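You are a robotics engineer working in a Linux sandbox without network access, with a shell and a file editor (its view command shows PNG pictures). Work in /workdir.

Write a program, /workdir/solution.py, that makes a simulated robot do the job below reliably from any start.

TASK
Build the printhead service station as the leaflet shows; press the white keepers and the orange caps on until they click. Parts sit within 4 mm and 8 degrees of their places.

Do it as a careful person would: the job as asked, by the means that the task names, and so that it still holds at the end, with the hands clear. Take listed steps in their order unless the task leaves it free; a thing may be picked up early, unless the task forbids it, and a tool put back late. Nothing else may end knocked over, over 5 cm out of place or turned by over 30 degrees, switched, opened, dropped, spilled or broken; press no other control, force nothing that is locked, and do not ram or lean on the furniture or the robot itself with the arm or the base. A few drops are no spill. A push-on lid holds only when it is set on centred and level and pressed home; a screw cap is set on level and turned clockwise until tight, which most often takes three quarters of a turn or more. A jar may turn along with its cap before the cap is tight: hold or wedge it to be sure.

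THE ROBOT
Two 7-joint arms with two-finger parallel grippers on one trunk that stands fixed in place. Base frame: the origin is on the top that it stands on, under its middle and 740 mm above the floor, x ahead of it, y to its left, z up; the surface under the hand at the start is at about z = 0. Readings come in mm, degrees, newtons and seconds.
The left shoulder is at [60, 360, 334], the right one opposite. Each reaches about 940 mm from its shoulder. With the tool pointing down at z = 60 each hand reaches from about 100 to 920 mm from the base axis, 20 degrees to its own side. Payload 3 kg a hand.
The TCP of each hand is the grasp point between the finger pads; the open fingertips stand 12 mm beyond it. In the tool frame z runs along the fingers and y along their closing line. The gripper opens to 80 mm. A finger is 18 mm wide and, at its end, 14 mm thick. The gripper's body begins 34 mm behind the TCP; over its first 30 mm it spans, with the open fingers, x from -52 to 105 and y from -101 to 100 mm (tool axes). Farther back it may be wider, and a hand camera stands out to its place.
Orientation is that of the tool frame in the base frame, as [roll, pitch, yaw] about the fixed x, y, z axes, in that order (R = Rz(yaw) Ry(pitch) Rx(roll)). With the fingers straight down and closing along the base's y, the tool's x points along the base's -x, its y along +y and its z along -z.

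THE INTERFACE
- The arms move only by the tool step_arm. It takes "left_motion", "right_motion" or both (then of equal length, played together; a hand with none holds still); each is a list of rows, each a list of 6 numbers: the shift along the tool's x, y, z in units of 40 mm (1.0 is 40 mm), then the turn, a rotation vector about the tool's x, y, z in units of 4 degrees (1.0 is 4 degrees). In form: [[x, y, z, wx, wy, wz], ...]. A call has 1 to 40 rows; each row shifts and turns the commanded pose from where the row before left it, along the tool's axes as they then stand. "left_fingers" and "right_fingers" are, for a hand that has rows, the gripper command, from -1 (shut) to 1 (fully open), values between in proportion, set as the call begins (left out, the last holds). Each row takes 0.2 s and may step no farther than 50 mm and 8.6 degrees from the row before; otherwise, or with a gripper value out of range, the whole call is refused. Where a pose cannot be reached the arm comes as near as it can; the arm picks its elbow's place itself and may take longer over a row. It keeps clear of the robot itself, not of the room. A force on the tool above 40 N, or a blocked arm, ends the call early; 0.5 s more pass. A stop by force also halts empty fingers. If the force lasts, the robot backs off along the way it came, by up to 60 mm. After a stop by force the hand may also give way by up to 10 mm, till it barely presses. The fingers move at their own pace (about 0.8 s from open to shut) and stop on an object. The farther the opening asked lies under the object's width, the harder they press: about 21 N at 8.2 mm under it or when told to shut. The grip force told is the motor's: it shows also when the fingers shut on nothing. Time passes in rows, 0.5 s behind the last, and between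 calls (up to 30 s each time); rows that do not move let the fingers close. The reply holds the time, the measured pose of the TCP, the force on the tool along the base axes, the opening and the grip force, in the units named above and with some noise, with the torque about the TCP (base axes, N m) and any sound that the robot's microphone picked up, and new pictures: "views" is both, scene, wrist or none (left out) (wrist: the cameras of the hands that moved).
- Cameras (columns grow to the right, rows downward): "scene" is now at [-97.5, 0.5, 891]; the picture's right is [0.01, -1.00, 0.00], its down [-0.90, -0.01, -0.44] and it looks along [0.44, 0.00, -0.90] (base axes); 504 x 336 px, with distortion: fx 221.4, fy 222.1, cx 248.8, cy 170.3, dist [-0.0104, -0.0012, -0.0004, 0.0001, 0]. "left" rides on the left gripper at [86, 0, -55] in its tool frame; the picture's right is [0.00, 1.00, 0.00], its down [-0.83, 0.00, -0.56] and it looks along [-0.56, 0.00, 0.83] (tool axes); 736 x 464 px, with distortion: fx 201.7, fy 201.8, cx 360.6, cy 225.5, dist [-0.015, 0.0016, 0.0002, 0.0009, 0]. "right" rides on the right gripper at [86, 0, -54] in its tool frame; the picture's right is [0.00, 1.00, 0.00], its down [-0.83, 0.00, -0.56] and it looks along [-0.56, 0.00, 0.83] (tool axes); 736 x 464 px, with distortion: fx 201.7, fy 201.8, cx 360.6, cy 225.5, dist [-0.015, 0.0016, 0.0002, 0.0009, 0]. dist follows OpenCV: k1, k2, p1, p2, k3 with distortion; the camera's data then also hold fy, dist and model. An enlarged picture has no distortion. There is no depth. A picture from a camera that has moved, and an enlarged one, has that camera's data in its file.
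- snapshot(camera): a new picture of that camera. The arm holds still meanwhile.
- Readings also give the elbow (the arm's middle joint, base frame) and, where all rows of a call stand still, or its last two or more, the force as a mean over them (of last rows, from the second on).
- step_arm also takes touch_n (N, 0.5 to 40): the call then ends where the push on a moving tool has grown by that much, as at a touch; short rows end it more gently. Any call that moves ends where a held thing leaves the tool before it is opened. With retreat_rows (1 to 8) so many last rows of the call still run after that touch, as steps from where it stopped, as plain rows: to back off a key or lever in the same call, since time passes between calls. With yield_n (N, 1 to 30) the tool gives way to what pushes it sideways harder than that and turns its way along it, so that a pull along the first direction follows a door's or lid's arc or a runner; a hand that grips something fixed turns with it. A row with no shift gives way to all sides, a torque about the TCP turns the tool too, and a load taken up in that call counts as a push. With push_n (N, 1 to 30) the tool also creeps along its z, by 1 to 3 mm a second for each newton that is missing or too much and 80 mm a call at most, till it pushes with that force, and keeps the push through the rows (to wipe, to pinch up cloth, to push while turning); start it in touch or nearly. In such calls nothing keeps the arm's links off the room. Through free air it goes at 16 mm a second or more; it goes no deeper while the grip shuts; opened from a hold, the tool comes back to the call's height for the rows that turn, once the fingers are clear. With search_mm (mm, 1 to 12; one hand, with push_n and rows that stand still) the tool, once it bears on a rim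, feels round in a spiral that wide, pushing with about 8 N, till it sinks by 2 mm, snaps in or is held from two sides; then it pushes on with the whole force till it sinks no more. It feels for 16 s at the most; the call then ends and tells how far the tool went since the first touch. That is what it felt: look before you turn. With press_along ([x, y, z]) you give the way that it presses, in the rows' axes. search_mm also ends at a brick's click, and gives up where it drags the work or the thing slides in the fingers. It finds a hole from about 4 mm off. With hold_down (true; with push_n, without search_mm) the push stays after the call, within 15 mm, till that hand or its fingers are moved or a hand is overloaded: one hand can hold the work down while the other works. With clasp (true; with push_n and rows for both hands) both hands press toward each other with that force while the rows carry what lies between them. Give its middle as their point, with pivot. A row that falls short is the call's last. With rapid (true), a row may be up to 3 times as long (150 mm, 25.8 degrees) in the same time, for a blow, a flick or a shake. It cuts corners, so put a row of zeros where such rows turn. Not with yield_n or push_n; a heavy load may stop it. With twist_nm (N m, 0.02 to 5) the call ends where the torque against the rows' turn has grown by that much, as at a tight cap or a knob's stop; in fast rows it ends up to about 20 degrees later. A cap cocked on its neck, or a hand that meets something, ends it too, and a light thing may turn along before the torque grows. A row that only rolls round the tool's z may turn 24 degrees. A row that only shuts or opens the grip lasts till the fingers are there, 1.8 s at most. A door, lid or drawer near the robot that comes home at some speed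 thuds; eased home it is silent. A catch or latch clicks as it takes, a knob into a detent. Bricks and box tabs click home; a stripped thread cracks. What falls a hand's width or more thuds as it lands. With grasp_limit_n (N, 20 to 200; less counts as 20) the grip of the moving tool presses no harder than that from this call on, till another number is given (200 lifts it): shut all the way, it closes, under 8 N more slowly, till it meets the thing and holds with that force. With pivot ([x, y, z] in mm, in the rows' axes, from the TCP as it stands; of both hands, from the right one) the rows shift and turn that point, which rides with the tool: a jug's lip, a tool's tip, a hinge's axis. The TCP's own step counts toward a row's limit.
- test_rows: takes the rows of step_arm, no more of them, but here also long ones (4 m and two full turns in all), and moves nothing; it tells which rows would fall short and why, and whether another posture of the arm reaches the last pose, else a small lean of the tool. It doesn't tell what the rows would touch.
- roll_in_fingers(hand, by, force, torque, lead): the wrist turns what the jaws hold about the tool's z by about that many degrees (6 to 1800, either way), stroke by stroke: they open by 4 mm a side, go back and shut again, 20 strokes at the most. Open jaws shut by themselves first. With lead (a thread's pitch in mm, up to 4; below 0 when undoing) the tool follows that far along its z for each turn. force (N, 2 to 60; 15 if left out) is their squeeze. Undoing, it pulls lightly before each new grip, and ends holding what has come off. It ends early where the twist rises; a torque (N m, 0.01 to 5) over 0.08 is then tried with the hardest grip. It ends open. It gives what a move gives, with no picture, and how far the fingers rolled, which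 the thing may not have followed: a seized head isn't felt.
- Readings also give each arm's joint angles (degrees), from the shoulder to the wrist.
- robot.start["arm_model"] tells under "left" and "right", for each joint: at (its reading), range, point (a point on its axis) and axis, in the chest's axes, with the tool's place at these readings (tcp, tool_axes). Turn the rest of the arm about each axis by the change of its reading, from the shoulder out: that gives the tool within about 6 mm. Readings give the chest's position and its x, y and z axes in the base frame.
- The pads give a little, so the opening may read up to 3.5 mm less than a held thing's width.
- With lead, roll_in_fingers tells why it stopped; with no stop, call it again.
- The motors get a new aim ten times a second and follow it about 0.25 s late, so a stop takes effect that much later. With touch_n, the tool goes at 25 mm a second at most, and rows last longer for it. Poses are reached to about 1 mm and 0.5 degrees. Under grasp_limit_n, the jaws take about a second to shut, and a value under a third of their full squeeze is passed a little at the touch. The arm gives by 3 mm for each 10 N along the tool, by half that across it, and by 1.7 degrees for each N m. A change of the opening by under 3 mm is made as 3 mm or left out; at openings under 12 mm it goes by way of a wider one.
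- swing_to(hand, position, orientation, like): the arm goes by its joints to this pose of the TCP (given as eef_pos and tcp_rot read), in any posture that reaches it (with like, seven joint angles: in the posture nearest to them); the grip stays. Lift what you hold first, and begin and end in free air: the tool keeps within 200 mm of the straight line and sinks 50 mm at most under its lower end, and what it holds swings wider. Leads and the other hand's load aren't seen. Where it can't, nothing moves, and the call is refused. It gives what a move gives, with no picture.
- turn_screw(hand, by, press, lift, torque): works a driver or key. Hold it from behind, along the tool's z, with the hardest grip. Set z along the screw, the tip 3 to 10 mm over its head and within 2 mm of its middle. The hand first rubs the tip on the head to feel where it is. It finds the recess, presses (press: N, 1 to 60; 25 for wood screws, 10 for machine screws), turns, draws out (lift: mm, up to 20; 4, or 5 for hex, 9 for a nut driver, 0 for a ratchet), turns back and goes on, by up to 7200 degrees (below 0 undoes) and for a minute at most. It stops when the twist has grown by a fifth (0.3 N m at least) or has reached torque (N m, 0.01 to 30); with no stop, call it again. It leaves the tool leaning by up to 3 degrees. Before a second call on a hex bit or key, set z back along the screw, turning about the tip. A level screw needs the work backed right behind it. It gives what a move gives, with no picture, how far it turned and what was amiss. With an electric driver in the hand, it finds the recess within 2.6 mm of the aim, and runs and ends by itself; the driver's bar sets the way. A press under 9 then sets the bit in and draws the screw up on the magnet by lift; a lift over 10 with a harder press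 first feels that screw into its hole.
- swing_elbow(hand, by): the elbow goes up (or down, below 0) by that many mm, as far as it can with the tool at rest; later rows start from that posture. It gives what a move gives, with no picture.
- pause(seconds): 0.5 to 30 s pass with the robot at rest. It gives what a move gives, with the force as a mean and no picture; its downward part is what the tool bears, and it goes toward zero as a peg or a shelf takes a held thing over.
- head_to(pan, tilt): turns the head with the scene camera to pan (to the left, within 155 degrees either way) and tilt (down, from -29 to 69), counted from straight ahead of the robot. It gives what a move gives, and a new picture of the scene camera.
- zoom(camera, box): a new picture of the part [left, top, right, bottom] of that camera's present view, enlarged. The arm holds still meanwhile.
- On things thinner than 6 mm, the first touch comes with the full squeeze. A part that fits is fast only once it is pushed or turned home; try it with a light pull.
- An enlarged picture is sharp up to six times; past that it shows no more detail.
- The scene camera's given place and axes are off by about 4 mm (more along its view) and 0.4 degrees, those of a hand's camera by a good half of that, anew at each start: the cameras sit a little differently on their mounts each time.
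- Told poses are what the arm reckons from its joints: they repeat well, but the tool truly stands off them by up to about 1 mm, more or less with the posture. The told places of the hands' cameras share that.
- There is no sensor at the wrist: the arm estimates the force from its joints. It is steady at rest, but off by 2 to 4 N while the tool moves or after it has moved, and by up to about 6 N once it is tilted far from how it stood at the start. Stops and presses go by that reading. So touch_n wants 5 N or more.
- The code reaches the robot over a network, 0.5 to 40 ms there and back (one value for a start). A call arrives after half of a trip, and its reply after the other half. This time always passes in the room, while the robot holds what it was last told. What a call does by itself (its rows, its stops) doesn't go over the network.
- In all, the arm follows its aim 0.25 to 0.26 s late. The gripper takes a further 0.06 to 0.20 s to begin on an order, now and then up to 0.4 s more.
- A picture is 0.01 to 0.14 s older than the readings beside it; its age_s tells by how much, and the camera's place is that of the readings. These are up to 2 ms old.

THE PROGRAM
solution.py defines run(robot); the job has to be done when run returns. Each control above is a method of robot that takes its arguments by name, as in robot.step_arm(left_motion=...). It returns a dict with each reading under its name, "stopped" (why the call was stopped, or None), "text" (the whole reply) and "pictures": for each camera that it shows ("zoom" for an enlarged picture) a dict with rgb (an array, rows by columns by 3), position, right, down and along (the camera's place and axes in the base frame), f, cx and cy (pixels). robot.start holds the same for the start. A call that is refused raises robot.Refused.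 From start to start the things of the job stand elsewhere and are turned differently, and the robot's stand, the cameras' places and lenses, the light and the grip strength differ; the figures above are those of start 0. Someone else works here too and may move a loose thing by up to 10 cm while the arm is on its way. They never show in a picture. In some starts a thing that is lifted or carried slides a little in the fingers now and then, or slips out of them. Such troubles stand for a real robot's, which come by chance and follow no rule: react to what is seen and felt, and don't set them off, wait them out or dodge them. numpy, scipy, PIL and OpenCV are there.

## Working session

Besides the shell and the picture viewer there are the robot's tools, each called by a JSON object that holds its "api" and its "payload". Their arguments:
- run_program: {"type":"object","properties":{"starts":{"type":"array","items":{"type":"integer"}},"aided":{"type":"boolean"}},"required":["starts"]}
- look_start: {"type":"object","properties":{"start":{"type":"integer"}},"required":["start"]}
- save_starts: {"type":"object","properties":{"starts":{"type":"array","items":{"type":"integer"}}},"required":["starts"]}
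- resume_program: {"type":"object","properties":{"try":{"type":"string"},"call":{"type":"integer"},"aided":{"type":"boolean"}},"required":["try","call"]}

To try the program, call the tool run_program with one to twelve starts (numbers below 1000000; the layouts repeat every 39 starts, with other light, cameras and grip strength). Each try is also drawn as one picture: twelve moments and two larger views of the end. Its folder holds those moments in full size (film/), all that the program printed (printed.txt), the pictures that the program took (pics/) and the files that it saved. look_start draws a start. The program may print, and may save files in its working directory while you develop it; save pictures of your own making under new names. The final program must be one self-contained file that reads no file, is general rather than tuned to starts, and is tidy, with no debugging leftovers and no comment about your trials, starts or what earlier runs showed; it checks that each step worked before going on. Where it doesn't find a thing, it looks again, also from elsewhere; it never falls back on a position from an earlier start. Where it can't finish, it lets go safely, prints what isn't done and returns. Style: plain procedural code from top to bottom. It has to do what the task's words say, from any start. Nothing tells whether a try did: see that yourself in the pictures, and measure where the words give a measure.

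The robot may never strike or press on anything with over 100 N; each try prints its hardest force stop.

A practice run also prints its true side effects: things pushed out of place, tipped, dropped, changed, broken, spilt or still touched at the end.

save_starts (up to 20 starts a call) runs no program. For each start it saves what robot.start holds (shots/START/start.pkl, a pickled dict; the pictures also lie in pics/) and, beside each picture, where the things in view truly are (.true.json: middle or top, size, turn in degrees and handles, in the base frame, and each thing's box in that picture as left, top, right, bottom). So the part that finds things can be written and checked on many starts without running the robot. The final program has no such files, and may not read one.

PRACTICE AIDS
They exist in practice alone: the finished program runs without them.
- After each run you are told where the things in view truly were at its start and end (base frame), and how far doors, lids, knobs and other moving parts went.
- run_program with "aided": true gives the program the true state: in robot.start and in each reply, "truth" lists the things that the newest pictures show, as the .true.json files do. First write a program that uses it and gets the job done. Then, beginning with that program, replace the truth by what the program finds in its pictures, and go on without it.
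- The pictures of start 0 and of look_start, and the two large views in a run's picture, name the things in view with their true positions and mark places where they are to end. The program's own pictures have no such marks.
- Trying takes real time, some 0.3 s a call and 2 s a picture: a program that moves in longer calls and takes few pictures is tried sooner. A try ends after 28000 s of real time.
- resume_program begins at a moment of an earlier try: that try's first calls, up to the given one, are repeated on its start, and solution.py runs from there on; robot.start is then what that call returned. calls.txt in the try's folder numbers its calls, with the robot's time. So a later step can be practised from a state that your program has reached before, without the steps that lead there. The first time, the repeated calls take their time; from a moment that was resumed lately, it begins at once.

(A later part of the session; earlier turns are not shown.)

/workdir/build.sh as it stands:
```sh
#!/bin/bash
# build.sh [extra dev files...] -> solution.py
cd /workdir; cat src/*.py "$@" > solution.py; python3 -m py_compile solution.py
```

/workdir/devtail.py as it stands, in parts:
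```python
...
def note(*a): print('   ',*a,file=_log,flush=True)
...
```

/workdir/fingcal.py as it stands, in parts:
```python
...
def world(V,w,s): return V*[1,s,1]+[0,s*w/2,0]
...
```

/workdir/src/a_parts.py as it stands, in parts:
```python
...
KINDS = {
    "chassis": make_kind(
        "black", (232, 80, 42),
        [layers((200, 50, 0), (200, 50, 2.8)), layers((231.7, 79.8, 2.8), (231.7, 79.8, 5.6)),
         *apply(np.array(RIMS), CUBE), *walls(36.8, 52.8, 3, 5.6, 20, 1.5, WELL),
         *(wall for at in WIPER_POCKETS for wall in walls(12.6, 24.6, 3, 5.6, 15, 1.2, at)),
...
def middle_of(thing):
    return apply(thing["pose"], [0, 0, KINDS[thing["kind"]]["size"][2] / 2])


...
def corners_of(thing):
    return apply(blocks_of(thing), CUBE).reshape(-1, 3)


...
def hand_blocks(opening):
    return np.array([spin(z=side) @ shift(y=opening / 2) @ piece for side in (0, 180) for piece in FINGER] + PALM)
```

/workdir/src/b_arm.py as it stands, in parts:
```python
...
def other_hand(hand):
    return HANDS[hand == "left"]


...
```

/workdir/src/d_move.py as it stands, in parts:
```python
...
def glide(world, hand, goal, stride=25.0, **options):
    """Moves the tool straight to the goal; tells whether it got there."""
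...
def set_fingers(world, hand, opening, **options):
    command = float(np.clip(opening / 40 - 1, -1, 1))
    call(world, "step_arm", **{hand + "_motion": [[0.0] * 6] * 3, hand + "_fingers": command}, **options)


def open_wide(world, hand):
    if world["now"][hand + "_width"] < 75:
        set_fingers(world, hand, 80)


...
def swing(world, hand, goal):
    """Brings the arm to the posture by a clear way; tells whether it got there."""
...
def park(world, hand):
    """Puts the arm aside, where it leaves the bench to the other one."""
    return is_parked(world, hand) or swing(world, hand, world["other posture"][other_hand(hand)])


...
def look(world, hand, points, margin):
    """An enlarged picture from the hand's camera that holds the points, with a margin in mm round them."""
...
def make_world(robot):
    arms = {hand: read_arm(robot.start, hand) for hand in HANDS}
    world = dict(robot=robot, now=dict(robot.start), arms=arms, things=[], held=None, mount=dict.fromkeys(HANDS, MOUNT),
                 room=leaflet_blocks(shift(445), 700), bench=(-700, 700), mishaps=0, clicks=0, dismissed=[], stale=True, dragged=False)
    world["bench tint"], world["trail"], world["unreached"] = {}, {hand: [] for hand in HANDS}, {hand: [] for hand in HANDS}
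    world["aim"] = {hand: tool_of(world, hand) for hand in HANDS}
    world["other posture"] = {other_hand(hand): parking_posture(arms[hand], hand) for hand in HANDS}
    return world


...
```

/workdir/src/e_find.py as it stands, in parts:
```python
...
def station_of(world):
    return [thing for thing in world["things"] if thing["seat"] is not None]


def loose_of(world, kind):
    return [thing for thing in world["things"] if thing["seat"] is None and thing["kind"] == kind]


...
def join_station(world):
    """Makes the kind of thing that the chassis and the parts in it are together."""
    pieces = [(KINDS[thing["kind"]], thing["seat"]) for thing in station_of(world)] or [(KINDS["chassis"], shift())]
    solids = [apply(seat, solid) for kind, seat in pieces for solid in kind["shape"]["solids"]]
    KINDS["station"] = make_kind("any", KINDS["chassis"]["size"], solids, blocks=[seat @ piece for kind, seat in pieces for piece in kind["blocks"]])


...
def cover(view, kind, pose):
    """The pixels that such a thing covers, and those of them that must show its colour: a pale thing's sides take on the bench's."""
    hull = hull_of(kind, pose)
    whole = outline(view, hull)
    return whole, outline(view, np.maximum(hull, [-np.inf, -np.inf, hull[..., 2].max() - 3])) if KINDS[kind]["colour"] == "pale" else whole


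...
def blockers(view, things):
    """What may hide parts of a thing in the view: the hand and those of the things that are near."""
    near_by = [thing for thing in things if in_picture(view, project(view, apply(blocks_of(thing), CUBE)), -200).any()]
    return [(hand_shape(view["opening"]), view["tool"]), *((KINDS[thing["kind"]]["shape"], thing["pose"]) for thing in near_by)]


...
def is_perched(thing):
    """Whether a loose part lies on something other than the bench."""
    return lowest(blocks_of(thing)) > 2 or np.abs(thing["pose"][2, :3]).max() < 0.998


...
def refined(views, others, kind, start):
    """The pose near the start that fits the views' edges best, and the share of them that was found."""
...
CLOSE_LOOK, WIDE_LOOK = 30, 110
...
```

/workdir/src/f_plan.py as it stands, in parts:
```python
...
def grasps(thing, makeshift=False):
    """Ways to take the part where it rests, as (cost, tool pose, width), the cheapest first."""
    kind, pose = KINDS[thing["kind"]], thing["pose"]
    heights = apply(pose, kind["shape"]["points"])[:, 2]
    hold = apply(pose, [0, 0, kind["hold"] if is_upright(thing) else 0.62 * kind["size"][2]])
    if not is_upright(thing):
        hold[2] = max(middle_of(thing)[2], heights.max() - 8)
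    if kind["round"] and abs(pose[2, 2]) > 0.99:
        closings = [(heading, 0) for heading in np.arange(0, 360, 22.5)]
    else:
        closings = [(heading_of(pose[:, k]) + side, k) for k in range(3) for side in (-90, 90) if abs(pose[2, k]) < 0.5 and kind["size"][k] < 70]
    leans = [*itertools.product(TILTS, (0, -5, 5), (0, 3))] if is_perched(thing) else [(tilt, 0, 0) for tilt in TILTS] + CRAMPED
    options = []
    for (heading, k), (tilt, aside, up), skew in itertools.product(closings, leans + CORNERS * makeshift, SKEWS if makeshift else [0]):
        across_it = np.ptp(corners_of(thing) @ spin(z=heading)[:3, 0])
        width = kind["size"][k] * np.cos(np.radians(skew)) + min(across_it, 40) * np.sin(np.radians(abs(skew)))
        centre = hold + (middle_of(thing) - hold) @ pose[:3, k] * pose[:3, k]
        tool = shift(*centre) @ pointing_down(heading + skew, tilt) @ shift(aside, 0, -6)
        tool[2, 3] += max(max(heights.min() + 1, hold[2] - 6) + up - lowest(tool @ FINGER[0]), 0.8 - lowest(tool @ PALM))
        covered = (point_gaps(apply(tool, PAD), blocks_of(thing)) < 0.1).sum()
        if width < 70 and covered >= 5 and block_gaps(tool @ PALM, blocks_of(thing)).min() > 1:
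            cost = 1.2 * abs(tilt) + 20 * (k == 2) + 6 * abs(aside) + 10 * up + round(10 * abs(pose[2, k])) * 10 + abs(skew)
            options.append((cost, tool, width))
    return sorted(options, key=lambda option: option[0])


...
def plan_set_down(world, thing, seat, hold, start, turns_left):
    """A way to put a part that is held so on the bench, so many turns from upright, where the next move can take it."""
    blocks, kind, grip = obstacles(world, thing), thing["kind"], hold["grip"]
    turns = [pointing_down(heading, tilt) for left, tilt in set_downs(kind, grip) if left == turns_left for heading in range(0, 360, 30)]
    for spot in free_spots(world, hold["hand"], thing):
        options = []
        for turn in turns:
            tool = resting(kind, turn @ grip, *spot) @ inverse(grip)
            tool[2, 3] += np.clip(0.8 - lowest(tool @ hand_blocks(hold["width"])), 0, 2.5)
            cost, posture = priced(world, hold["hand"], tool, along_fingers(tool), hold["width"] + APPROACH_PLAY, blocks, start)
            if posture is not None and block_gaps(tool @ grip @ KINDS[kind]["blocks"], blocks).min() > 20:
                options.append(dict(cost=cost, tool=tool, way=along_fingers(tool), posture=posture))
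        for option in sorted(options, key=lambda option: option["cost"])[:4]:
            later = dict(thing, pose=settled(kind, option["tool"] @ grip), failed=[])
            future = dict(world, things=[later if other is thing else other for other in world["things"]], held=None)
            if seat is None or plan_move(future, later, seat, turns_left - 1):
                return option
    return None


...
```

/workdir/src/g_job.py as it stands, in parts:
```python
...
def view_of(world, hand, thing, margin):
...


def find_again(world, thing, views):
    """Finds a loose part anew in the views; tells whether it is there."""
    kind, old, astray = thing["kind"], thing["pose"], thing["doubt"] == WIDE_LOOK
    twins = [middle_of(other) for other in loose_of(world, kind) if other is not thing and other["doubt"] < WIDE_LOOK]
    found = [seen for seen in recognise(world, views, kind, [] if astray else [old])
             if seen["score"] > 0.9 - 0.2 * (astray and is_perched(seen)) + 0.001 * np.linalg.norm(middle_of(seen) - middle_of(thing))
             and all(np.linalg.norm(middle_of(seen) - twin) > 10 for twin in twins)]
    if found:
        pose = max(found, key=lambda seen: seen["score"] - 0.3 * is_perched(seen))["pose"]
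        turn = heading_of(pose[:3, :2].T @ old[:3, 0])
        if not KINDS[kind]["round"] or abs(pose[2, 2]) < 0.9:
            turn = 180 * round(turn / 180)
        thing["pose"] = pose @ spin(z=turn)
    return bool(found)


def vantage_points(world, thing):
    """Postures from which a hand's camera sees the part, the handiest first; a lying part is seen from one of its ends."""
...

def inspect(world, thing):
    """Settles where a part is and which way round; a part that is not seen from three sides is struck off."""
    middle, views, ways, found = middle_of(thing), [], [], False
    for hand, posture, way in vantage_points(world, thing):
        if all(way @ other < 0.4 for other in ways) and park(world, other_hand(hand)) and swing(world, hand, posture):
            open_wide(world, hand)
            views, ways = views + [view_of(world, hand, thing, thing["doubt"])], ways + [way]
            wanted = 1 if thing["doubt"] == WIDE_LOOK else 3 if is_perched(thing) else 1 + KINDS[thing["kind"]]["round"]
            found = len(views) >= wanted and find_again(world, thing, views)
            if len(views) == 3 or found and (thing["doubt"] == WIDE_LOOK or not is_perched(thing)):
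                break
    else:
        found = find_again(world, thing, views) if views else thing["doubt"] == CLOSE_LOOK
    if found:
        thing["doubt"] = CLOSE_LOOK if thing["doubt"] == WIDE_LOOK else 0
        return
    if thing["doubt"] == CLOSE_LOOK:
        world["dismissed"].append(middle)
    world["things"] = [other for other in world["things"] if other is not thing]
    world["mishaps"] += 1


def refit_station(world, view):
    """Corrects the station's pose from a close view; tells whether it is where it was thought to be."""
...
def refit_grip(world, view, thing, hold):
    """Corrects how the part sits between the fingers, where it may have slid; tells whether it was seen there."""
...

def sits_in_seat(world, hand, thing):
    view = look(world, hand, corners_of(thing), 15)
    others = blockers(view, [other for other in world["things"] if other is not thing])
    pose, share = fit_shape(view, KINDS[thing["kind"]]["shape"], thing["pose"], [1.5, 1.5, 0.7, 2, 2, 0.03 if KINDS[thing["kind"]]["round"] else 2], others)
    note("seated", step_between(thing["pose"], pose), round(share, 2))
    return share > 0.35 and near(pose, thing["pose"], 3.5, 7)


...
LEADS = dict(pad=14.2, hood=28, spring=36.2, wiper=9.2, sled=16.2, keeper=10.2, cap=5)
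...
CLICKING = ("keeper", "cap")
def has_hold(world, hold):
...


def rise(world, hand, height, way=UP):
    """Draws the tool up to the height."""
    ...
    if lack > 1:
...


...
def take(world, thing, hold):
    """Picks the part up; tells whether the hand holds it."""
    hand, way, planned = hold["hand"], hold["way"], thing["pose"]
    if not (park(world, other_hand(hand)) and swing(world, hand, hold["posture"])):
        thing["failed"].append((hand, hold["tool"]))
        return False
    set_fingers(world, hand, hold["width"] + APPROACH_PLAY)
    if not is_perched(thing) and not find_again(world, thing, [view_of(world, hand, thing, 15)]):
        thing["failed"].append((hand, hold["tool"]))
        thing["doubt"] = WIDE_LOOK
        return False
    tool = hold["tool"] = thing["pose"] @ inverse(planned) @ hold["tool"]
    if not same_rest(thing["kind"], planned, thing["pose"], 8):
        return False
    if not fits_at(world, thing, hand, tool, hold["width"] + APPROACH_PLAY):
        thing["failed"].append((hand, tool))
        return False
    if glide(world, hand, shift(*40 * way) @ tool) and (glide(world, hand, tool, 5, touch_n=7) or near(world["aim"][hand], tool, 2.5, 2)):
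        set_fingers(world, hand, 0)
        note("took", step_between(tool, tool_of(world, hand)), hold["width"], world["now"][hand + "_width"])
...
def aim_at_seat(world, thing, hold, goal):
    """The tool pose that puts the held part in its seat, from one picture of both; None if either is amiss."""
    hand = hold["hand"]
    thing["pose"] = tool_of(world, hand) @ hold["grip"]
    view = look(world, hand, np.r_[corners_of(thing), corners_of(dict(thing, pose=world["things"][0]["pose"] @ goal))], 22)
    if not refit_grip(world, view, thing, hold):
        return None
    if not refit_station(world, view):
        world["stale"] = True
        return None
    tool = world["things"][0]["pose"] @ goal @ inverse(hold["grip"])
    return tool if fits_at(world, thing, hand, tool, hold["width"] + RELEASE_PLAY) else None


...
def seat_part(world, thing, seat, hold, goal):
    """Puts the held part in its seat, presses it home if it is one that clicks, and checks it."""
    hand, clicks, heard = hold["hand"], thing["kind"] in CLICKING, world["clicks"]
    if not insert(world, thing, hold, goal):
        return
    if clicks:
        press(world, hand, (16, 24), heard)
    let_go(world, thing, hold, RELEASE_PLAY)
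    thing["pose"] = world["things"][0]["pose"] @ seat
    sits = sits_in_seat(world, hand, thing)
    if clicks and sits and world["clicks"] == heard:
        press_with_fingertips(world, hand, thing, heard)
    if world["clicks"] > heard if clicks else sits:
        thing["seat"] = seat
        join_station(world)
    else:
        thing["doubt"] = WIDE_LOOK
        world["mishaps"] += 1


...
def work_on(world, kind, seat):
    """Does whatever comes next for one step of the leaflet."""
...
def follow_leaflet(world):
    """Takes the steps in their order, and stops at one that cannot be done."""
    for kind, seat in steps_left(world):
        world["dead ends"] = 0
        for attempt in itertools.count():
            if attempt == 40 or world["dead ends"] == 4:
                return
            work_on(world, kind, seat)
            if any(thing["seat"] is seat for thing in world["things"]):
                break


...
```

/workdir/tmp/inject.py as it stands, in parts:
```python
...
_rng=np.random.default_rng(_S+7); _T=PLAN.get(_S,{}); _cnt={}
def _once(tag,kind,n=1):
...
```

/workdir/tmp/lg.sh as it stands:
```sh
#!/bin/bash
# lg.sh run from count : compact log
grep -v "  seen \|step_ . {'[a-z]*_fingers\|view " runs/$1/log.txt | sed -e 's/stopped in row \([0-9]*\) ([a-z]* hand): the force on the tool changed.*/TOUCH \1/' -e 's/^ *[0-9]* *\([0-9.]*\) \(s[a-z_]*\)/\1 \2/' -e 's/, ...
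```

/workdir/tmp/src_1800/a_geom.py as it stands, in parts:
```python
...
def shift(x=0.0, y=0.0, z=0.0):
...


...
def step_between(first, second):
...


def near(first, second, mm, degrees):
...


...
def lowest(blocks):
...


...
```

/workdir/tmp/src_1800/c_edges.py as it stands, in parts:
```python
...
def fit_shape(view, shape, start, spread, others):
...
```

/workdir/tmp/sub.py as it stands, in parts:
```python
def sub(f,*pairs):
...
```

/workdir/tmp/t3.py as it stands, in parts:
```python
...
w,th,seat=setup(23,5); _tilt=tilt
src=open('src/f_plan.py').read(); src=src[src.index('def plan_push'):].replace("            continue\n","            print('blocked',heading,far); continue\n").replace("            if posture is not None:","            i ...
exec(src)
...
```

View /workdir/tmp/b.png

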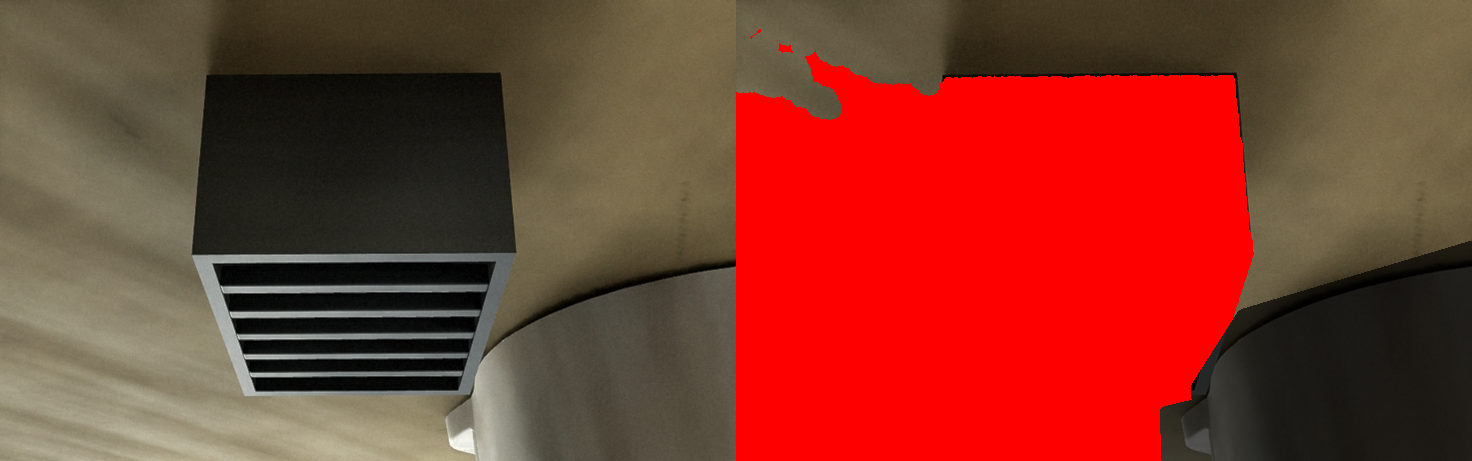

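```bash
cd /workdir; n=$(grep -v "  seen \|step_ . {'[a-z]*_fingers\|view " runs/035_start23/log.txt | grep -n "PLAN keeper" | head -1 | cut -d: -f1); W=150 tmp/lg.sh 035_start23 $n 75
```

```text
 PLAN keeper ('left' -1 14)
308.5 swing l [389.8 -216.3 130.8] F [-1.2 -1.6 -0.3] w 39.8 [ 42 35 21 104 -24 41 23]
310.5 swing l [275.3 -141.8 83.1] F [0.6 -0.3 0.0] w 39.8 [ 66 24 1 128 -1 28 -23]
 INSPECT keeper 110
318.7 swing l [276.1 -102.3 125.0] F [-0.8 -0.4 0.2] w 23.9 [ 58 14 7 136 -3 30 -23]
 PLAN keeper ('left' -1 14)
328.9 swing l [426.3 -299.9 82.6] F [-0.5 -0.5 -0.7] w 80.1 [59 55 3 70 -3 55 40]
332.6 step_ l [425.0 -301.3 58.3] F [0.3 -0.6 0.7] w 24.4 
334.7 step_ l {'touch_n': 7} [425.6 -301.2 17.8] F [-0.2 -1.6 0.8] w 24.4 
 took [ 0.02 -0.36 -0.2 0.13 0.05 -0.1 ] 14.0 13.0
337.8 step_ l [425.2 -300.7 82.5] F [-1.5 -0.5 -1.7] w 13.0 
339.7 swing l [319.5 -299.8 189.5] F [-0.2 -1.4 -1.3] w 13.0 [ 39 40 36 91 -27 52 68]
340.7 swing l [252.5 -277.2 114.3] F [0.1 -1.1 0.3] w 13.0 [ 40 44 38 99 -34 50 72]
 grip [ 0.04 -0.03 0.3 -0.02 0.35 -0. ] 0.81
 grip [ 0.01 -0.03 0.33 -0.02 0.4 -0. ] 0.81
 station [ 0.06 -0.62 0.02 0. -0. 0.1 ] 0.74
342.6 step_ l [252.4 -277.6 67.6] F [-1.0 -1.6 0.1] w 13.0 
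 grip [-0.11 -0.02 -0. -0.01 -0.39 -0. ] 0.82
 grip [-0.13 -0.02 0.01 -0.01 -0.42 -0. ] 0.82
 station [0.06 0.1 0.04 0. 0. 0. ] 0.72
344.0 step_ l [252.6 -277.5 67.1] F [-1.5 -1.4 -0.2] w 13.0 
345.8 step_ l {'touch_n': 7} [252.5 -277.7 57.8] F [-0.3 -1.2 -2.4] w 13.0 TOUCH 7
 down [-0.24 -0.5 7.91 -0.07 -0.01 0.15]
348.6 step_ l {'push_n': 8 'press_along': [-0.001745328365898309 0.0017453257076118804 0.9999969538288953]} [252.8 -277.3 50.4] F [-1.4 1.7 6.9] w 13.
 down [ 0.06 -0.1 0.51 -0.07 -0.01 0.15]
351.9 step_ l [253.5 -276.5 112.2] F [-0.2 -1.5 -1.6] w 17.9 
 seated [-0.13 -0.13 1. 0.07 -0.37 -0. ] 0.79
 INSPECT keeper 30
360.1 swing l [254.6 -55.5 105.3] F [-0.2 -1.4 -1.1] w 17.9 [ 30 19 32 133 1 48 31]
364.6 swing l [336.2 -33.6 104.9] F [-1.5 0.1 -1.3] w 80.1 [ 51 17 8 133 -29 44 -38]
 PLAN keeper ('left' -1 14)
374.2 swing l [309.4 -95.4 84.3] F [0.5 0.3 0.8] w 80.1 [ 60 23 1 127 -2 38 -4]
377.8 step_ l [308.3 -91.9 59.1] F [0.0 0.1 0.4] w 23.9 
380.1 step_ l {'touch_n': 7} [306.2 -87.0 19.1] F [-0.2 0.7 1.1] w 23.9 
 took [ 0.22 -0.45 -0.04 0.09 0.04 0.2 ] 14.0 13.0
383.0 step_ l [309.3 -95.1 84.7] F [0.8 -1.6 -1.8] w 0.0 stopped in row 5 (left hand): the held thing left the tool; the commanded pose is now the mea
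 FELL
384.2 step_ l [309.7 -94.5 119.9] F [0.6 -1.7 -2.0] w 0.0 
 INSPECT keeper 110
391.5 swing l [279.8 -43.9 105.4] F [0.6 -1.5 -1.6] w 0.0 [ 59 17 2 131 0 52 2]
 INSPECT keeper 30
399.3 swing l [295.2 -70.4 105.0] F [0.2 -0.2 -0.5] w 80.1 [ 59 21 2 124 -1 55 2]
402.4 swing l [327.7 -107.7 111.3] F [-0.1 0.7 0.0] w 80.1 [ 54 23 6 122 -3 46 -72]
404.9 swing l [360.1 -142.5 125.5] F [-2.4 -0.4 -0.5] w 80.1 [ 54 24 5 120 -4 37 -148]
 PLAN keeper ('left' 1 14)
412.6 swing l [369.5 -121.9 81.4] F [0.2 -2.1 -0.7] w 80.1 [ 36 38 16 105 16 61 -140]
 INSPECT keeper 110
423.4 swing l [365.2 -122.0 124.7] F [0.6 -0.4 -1.3] w 23.9 [ 54 22 3 123 -2 35 -121]
428.9 swing l [325.2 -82.2 125.3] F [-0.3 -0.8 0.8] w 80.1 [ 65 15 -5 134 3 31 -33]
 INSPECT keeper 30
437.5 swing l [325.8 -81.3 125.2] F [-0.3 -0.9 0.6] w 80.1 [ 64 14 -5 135 3 31 -33]
440.7 swing l [365.7 -121.6 124.8] F [-0.1 0.3 -0.7] w 80.1 [ 54 22 4 123 -3 35 -120]
 PLAN keeper ('left' 1 14)
448.6 swing l [332.4 -125.1 105.0] F [0.9 -1.4 0.3] w 80.1 [ 65 22 -6 129 52 27 -124]
450.7 swing l [325.5 -77.5 80.9] F [-1.1 -1.9 0.0] w 80.1 [ 73 21 -11 135 107 18 -129]
455.6 step_ l [324.9 -91.6 56.1] F [-1.6 -1.3 0.9] w 24.2 
458.1 step_ l {'touch_n': 7} [325.3 -116.8 16.2] F [-1.8 -0.8 -0.1] w 24.2 
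 took [-0.21 0.01 0.25 -0.3 -0.17 0.11] 14.0 13.0
461.2 step_ l [325.9 -76.2 81.1] F [-0.8 -2.1 -1.6] w 13.0 
463.8 swing l [337.5 -202.0 133.5] F [-0.9 -1.2 -1.7] w 13.0 [ 60 30 -5 110 60 52 -70]
466.0 swing l [414.8 -114.1 155.1] F [0.1 -0.2 -0.5] w 13.0 [ 52 40 -4 86 16 89 -12]
467.3 swing l [353.2 -157.4 81.0] F [1.6 0.9 -0.9] w 13.0 [58 55 3 70 -2 97 2]
468.3 step_ l [344.3 -142.3 61.0] F [1.2 0.4 -0.1] w 13.0 
470.2 step_ l {'touch_n': 6} [331.0 -120.0 32.5] F [1.8 -0.5 -0.6] w 0.0 stopped in row 8 (left hand): the held thing left the tool; the commanded pos
471.7 step_ l [353.2 -157.3 81.1] F [0.3 2.2 -1.4] w 0.0 
 FELL
472.9 step_ l [352.7 -157.5 119.6] F [1.1 0.7 -1.3] w 0.0 
 INSPECT keeper 110
480.9 swing l [323.5 -105.8 105.5] F [1.3 -2.5 -0.1] w 0.0 [ 56 27 4 114 -2 59 2]
485.3 swing l [405.7 -127.3 105.0] F [-2.2 0.4 -0.4] w 79.6 [ 52 28 6 115 -36 41 -64]
 INSPECT keeper 30
493.5 swing l [330.0 -7.8 124.8] F [-1.2 0.2 -0.9] w 79.6 [ 44 7 10 146 -3 27 -94]
495.8 swing l [297.0 6.5 111.7] F [1.1 -2.7 -0.4] w 79.6 [ 48 8 8 145 -2 37 -47]
497.6 swing l [265.4 24.3 104.9] F [1.3 -1.0 -0.1] w 79.6 [ 48 9 10 144 -3 47 1]
 PLAN keeper ('left' -1 14)
```

```bash
cd /workdir; awk '/PLAN wiper/{c++} c>=1' runs/035_start18/log.txt | grep  "seen\|view\|PLAN\|INSP\|FELL\|took\|stopped" | cut -c1-170 | head -50
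```

```text
    PLAN wiper ('right', -1, 12)
    view 30
      seen wiper [329.8  311.28  15.5 ] [0. 0. 1.] 1.51 0.77 | [(1.51, 0.77), (0.93, 0.51), (0.79, 0.42), (0.56, 0.31)]
    took [-0.1   0.52  0.1   0.1   0.03 -0.12] 12.0 11.2
  416  202.4 swing r  [435.0, 112.8, 173.4] F [0.5, 0.2, 1.9] w 0.0 [ -7  40  65 116 -58  52 -79] heard: thud stopped (right hand): the held thing left the tool; the comm
    FELL
    INSPECT wiper 110
    view 31
      seen wiper [495.25 203.55   6.  ] [ 1.  0. -0.] 1.23 0.71 | [(1.12, 0.65)]
      seen wiper [366.23  86.44  15.5 ] [ 0. -0.  1.] 1.14 0.7 | [(0.98, 0.64), (0.96, 0.55), (0.93, 0.65)]
      seen wiper [567.87 468.75  15.5 ] [0. 0. 1.] 0.6 0.62 | [(0.59, 0.52), (0.54, 0.56), (0.5, 0.35), (0.49, 0.38), (0.46, 0.54)]
    PLAN wiper ('right', -1, 12)
    view 32
      seen wiper [366.25  86.55  15.5 ] [0. 0. 1.] 1.57 0.81 | [(1.57, 0.81), (1.03, 0.49), (0.87, 0.4), (0.57, 0.3)]
    took [-0.05  0.05  0.   -0.01  0.1  -0.23] 12.0 11.2
    view 33
    view 34
  475  236.8 step_ r {'touch_n': 7} [164.8, 45.8, 32.3] F [-0.2, 0.2, 1.6] w 11.2  stopped in row 9 (right hand): the force on the tool changed by as much as was asked; t
    view 35
    INSPECT wiper 30
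    view 36
      seen wiper [494.62 204.14   6.  ] [ 1. -0. -0.] 1.46 0.74 | [(1.46, 0.74), (0.96, 0.52), (0.59, 0.23), (0.57, 0.19), (0.36, 0.28)]
    PLAN wiper ('right', 1, 31)
    view 37
      seen wiper [494.11 203.51   6.  ] [ 1. -0. -0.] 1.66 0.86 | [(1.66, 0.86), (0.81, 0.34)]
  531  267.5 step_ r {'touch_n': 7} [489.2, 199.6, 20.9] F [-0.2, 0.7, 0.7] w 40.4  stopped in row 10 (right hand): the force on the tool changed by as much as was asked;
    INSPECT wiper 110
    view 38
      seen wiper [494.69 203.68   6.  ] [ 1.  0. -0.] 1.24 0.71 | [(1.09, 0.65), (0.91, 0.38), (0.82, 0.37), (0.73, 0.34), (0.71, 0.51)]
      seen wiper [560.65 474.73  15.5 ] [-0. -0. -1.] 0.43 0.57 | [(0.38, 0.53), (0.38, 0.52), (0.33, 0.32), (0.33, 0.56), (0.32, 0.3)]
    INSPECT wiper 30
    view 39
      seen wiper [494.39 204.11   6.  ] [1. 0. 0.] 1.48 0.76 | [(1.48, 0.76), (0.97, 0.53), (0.56, 0.19), (0.54, 0.18), (0.39, 0.18)]
    PLAN wiper ('left', 1, 31)
    view 40
      seen wiper [493.51 203.31   6.  ] [1. 0. 0.] 1.65 0.86 | [(1.65, 0.86), (0.81, 0.34)]
  594  307.7 step_ l {'touch_n': 7} [490.2, 200.1, 18.8] F [-1.5, 1.1, 2.4] w 40.4  stopped in row 10 (left hand): the force on the tool changed by as much as was asked; 
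    INSPECT wiper 110
    view 41
      seen wiper [493.15 202.51   6.  ] [ 1. -0. -0.] 1.37 0.85 | [(1.14, 0.61), (0.88, 0.4), (0.84, 0.5), (0.81, 0.47), (0.74, 0.54)]
    INSPECT wiper 30
    view 42
      seen wiper [493.53 202.61   6.  ] [ 1. -0. -0.] 1.63 0.84 | [(1.63, 0.84), (0.97, 0.47), (0.59, 0.23), (0.49, 0.23), (0.41, 0.18)]
    PLAN wiper ('left', 1, 31)
    view 43
      seen wiper [493.2  203.08   6.  ] [ 1. -0. -0.] 1.62 0.83 | [(1.62, 0.83), (0.98, 0.49), (0.36, 0.28)]
    took [-0.27 -0.29  0.26  0.    0.    0.09] 31.0 30.4
    PLAN wiper ('left', 0, 24)
    view 44
      seen wiper [279.76 101.33   6.  ] [ 1. -0.  0.] 1.6 0.83 | [(1.6, 0.83), (0.88, 0.38), (0.57, 0.19), (0.56, 0.3)]
```

```bash
cd /workdir; cp -r src tmp/src_2050; cat > tmp/e.py <<'E'
exec(open('tmp/sub.py').read())
sub('g_job.py',
'''    twins = [middle_of(other) for other in loose_of(world, kind) if other is not thing and other["doubt"] < WIDE_LOOK]
''','''    taken = [middle_of(other) for other in world["things"] if other["seat"] is None and other is not thing and other["doubt"] < WIDE_LOOK]
''',
'''             and all(np.linalg.norm(middle_of(seen) - twin) > 10 for twin in twins)]
    if found:
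''','''             and all(np.linalg.norm(middle_of(seen) - place) > 10 for place in taken)]
    if not found and not thing["doubt"]:  # a sheen on the bench can spoil the colours, but not the edges
        pose, share = refined(views, {id(view): blockers(view, station_of(world)) for view in views}, kind, old)
        note("  by edges", step_between(old, pose), round(share, 2))
        found = [dict(kind=kind, pose=pose, score=share)] if share > 0.72 else []
    if found:
''',
'''def inspect(world, thing):
    """Settles where a part is and which way round; a part that is not seen from three sides is struck off."""
    middle, views, ways, found = middle_of(thing), [], [], False
    for hand, posture, way in vantage_points(world, thing):
        if all(way @ other < 0.4 for other in ways) and park(world, other_hand(hand)) and swing(world, hand, posture):
            open_wide(world, hand)
            views, ways = views + [view_of(world, hand, thing, thing["doubt"])], ways + [way]
            wanted = 1 if thing["doubt"] == WIDE_LOOK else 3 if is_perched(thing) else 1 + KINDS[thing["kind"]]["round"]
            found = len(views) >= wanted and find_again(world, thing, views)
            if len(views) == 3 or found and (thing["doubt"] == WIDE_LOOK or not is_perched(thing)):
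                break
''','''def go_round(world, thing):
    """Brings a hand to one vantage point after another, each on a new side of the part, and yields that hand."""
    ways = []
    for hand, posture, way in vantage_points(world, thing):
        if all(way @ other < 0.4 for other in ways) and park(world, other_hand(hand)) and swing(world, hand, posture):
            open_wide(world, hand)
            ways.append(way)
            yield hand


def inspect(world, thing):
    """Settles where a part is and which way round; a part that is not seen from three sides is struck off."""
    middle, views, found = middle_of(thing), [], False
    for hand in go_round(world, thing):
        views.append(view_of(world, hand, thing, thing["doubt"]))
        wanted = 1 if thing["doubt"] == WIDE_LOOK else 3 if is_perched(thing) else 1 + KINDS[thing["kind"]]["round"]
        found = len(views) >= wanted and find_again(world, thing, views)
        if len(views) == 3 or found and (thing["doubt"] == WIDE_LOOK or not is_perched(thing)):
            break
''',
'''    world["things"] = [other for other in world["things"] if other is not thing]
    world["mishaps"] += 1
''','''    world["things"] = [other for other in world["things"] if other is not thing]
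    world["mishaps"].append(thing["kind"])
''',
'''def sits_in_seat(world, hand, thing):
    view = look(world, hand, corners_of(thing), 15)
    others = blockers(view, [other for other in world["things"] if other is not thing])
    pose, share = fit_shape(view, KINDS[thing["kind"]]["shape"], thing["pose"], [1.5, 1.5, 0.7, 2, 2, 0.03 if KINDS[thing["kind"]]["round"] else 2], others)
    note("seated", step_between(thing["pose"], pose), round(share, 2))
    return share > 0.35 and near(pose, thing["pose"], 3.5, 7)
''','''def shows_seated(world, view, thing, least_share):
    """Whether at least that share of the part's edges shows in the view, close to where they are in its seat."""
    kind = KINDS[thing["kind"]]
    spread = [1.5, 1.5, 0.7, 2, 2, 0.03 if kind["round"] else 2]
    pose, share = fit_shape(view, kind["shape"], thing["pose"], spread, blockers(view, station_of(world)))
    note("seated", step_between(thing["pose"], pose), round(share, 2))
    return share > least_share and near(pose, thing["pose"], 3.5, 7)


def look_into_seat(world, kind, seat):
    """Looks from two sides whether a part that went astray has dropped into the seat by itself."""
    thing, colour = dict(kind=kind, pose=world["things"][0]["pose"] @ seat, seat=seat), KINDS[kind]["colour"]
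    for hand in itertools.islice(go_round(world, thing), 2):
        view = view_of(world, hand, thing, 22)
        refit_station(world, view)
        thing["pose"] = world["things"][0]["pose"] @ seat
        lit = cover(view, kind, thing["pose"])[1] & view["seen"]
        note("SEAT?", kind, round((lit & view["colours"][colour]).sum() / max(lit.sum(), 1), 2))
        if shows_seated(world, view, thing, 0.62) and (colour == "grey" or (lit & view["colours"][colour]).sum() > 0.35 * lit.sum()):
            astray = next((other for other in loose_of(world, kind) if other["doubt"] == WIDE_LOOK), None)
            world["things"] = [other for other in world["things"] if other is not astray] + [thing]
            join_station(world)
            note("DROPPED IN")
            return
''',
'''    if not refit_grip(world, view, thing, hold):
''','''    if not (has_hold(world, hold) and refit_grip(world, view, thing, hold)):
''',
'''    sits = sits_in_seat(world, hand, thing)
''','''    sits = shows_seated(world, look(world, hand, corners_of(thing), 15), thing, 0.35)
''',
'''        thing["doubt"] = WIDE_LOOK
        world["mishaps"] += 1
''','''        thing["doubt"] = WIDE_LOOK
        world["mishaps"].append(thing["kind"])
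''',
'''    thing["failed"].append((hand, hold["tool"]))


def deliver''','''    thing["failed"].append((hand, hold["tool"]))
    world["mishaps"].append(thing["kind"])
    world["dead ends"] += 1


def deliver''',
'''        world["mishaps"] += 1
        rise(world, hand, 120)
''','''        world["mishaps"].append(thing["kind"])
        rise(world, hand, 120)
''',
'''        world["dead ends"] = 0
        for attempt in itertools.count():
            if attempt == 40 or world["dead ends"] == 4:
                return
            work_on(world, kind, seat)
''','''        world["dead ends"], mishaps = 0, 0
        for attempt in itertools.count():
            if attempt == 60 or world["dead ends"] >= 8:
                return
            if kind not in CLICKING and world["mishaps"].count(kind) > mishaps:
                mishaps = world["mishaps"].count(kind)
                look_into_seat(world, kind, seat)
            else:
                work_on(world, kind, seat)
''')
sub('d_move.py','mishaps=0','mishaps=[]')
sub('f_plan.py','heights.min() + 1, hold[2] - 6','heights.min() + 1.7, hold[2] - 6','np.clip(0.8 - lowest(tool @ hand_blocks(hold["width"])), 0, 2.5)','np.clip(1.3 - lowest(tool @ hand_blocks(hold["width"])), 0, 3)')
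E
python3 tmp/e.py; grep -n mishaps src/*.py | cut -c1-140; cat tmp/plan_all.py; ls tmp/pa1.txt; tail -30 tmp/pa1.txt | cut -c1-200
```

```text
src/d_move.py:144:                 room=leaflet_blocks(shift(445), 700), bench=(-700, 700), mishaps=[], clicks=0, dismissed=[], stale=True, 
src/e_find.py:164:    if kind == "station" or not world["mishaps"]:
src/e_find.py:283:    likely = kind != "cap" and pose[2, 2] > (-0.7 if world["mishaps"] else 0.9)
src/g_job.py:74:    world["mishaps"].append(thing["kind"])
src/g_job.py:284:        world["mishaps"].append(thing["kind"])
src/g_job.py:313:    world["mishaps"].append(thing["kind"])
src/g_job.py:336:        world["mishaps"].append(thing["kind"])
src/g_job.py:436:        world["dead ends"], mishaps = 0, 0
src/g_job.py:440:            if kind not in CLICKING and world["mishaps"].count(kind) > mishaps:
src/g_job.py:441:                mishaps = world["mishaps"].count(kind)
exec(open('/workdir/devlib.py').read())
class R: pass
def load(s):
    T={}
    for f in glob.glob(f'shots/{s}/pics/*.true.json'):
        for t in json.load(open(f))['things']: T[t['name'],tuple(t['centre'])]=t
    for f in sorted(glob.glob(f'runs/0*_start{s}/v0[01]*.pkl'))[-40:]:
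        v=pickle.load(open(f,'rb'))
        if v.get('time',99)<45:
            for t in v['truth'] or []:
                if not any(k[0]==t['name'] and np.linalg.norm(np.subtract(k[1],t['centre']))<5 for k in T): T[t['name'],tuple(t['centre'])]=t
    r=R(); r.start=pickle.load(open(f'shots/{s}/start.pkl','rb')); w=make_world(r); w['things']=truth_things(T.values()); w['room']=truth_room(T.values())
    for h in HANDS: w['now'][h+'_joint angles']=w['other posture'][other_hand(h)]
    return w
import os; ALL=os.environ.get('ALL')
def tilt(T): return int(round(np.degrees(np.arcsin(T[2,0]))))
for s in map(int,sys.argv[1:] if __name__=="__main__" else []):
    w=load(s); out=[]; t0=time.time()
    for kind,seat in STEPS:
        c=[t for t in w['things'] if t['kind']==kind and t['seat'] is None]
        if not c: continue
        th=dict.setdefault(c[0],'failed',[]) or c[0]; o=kind+':'
        for _ in range(5):
            p=plan_transfer(w,th,seat)
            if p is None:
                q=plan_slide(w,th,seat)
                if q is None: o+='NONE%s'%th['pose'][:2,3].round(); break
                o+='PUSH(%s %d %s)'%(q['hand'][0],tilt(q['tool']),q['way'][:2].round()); th['pose']=shift(*q['way'])@th['pose']; continue
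            p,r=p; h=p['hand']; oh=other_hand(h); w['now'][oh+'_joint angles']=w['other posture'][h]
            r1=plan_swings(w,h,p['posture'],[]); w['now'][h+'_joint angles']=p['posture']; w['trail'][h]+=r1 or []; w['held']=th; th['hold']=p
            r2=plan_swings(w,h,r['posture'],[]); w['trail'][h]+=r2 or []; w['held']=None; w['now'][h+'_joint angles']=r['posture']
            o+='[%s %d/%d c%d %s%s]'%(h[0],tilt(p['tool']),tilt(r['tool']),r['cost'],len(r1) if r1 else 'X',len(r2) if r2 else 'X')
            P=r['tool']@p['grip']
            if 'goal' in r: th['pose']=P; th['seat']=seat; break
            th['pose']=settled(kind,P)
        else: o+='LOOP'
        out.append(o); ALL and print(o,round(time.time()-t0),flush=True)
    print(s,len(out),round(time.time()-t0),' '.join(o for o in out if ALL or any(k in o for k in('X','NONE','LOOP','PUSH','52'))),flush=True)
tmp/pa1.txt
9 13 72 
3 13 98 
1 13 98 
14 13 88 
```

```bash
cd /workdir; cat >> tmp/inject.py <<'E'
_insert2=insert
def insert(world,thing,hold,goal):
    k=thing['kind']; hand=hold['hand']
    if k in _T.get('seat',()) and _once('seat',k):
        tool=aim_at_seat(world,thing,hold,goal)
        if tool is not None:
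            off=_rng.normal(0,_T.get('scatter',0.01),2); up=_T.get('height',3)
            glide(world,hand,shift(*off,min(LEADS[k]+up,64))@tool,15); note('EXP seatdrop',k,off)
            w=world['now'][hand+'_width']; set_fingers(world,hand,w+5); rise(world,hand,tool[2,3]+75); set_fingers(world,hand,0); set_fingers(world,hand,0)
            return False
    return _insert2(world,thing,hold,goal)
E
cat > tmp/plan.py <<'E'

ALL=('pad','hood','spring','wiper','sled','keeper','cap')
PLAN={20:{'station':('keeper','cap'),'moved':('pad','wiper'),'chassis':('hood','sled')},41:{'seat':ALL},44:{'seat':ALL,'height':20,'scatter':0.5},46:{'seat':ALL,'scatter':2.0},
      47:{'seat':ALL,'height':10,'scatter':1.0}}
E
./build.sh devtail.py tmp/plan.py tmp/inject.py
```

```text
(no output)
```

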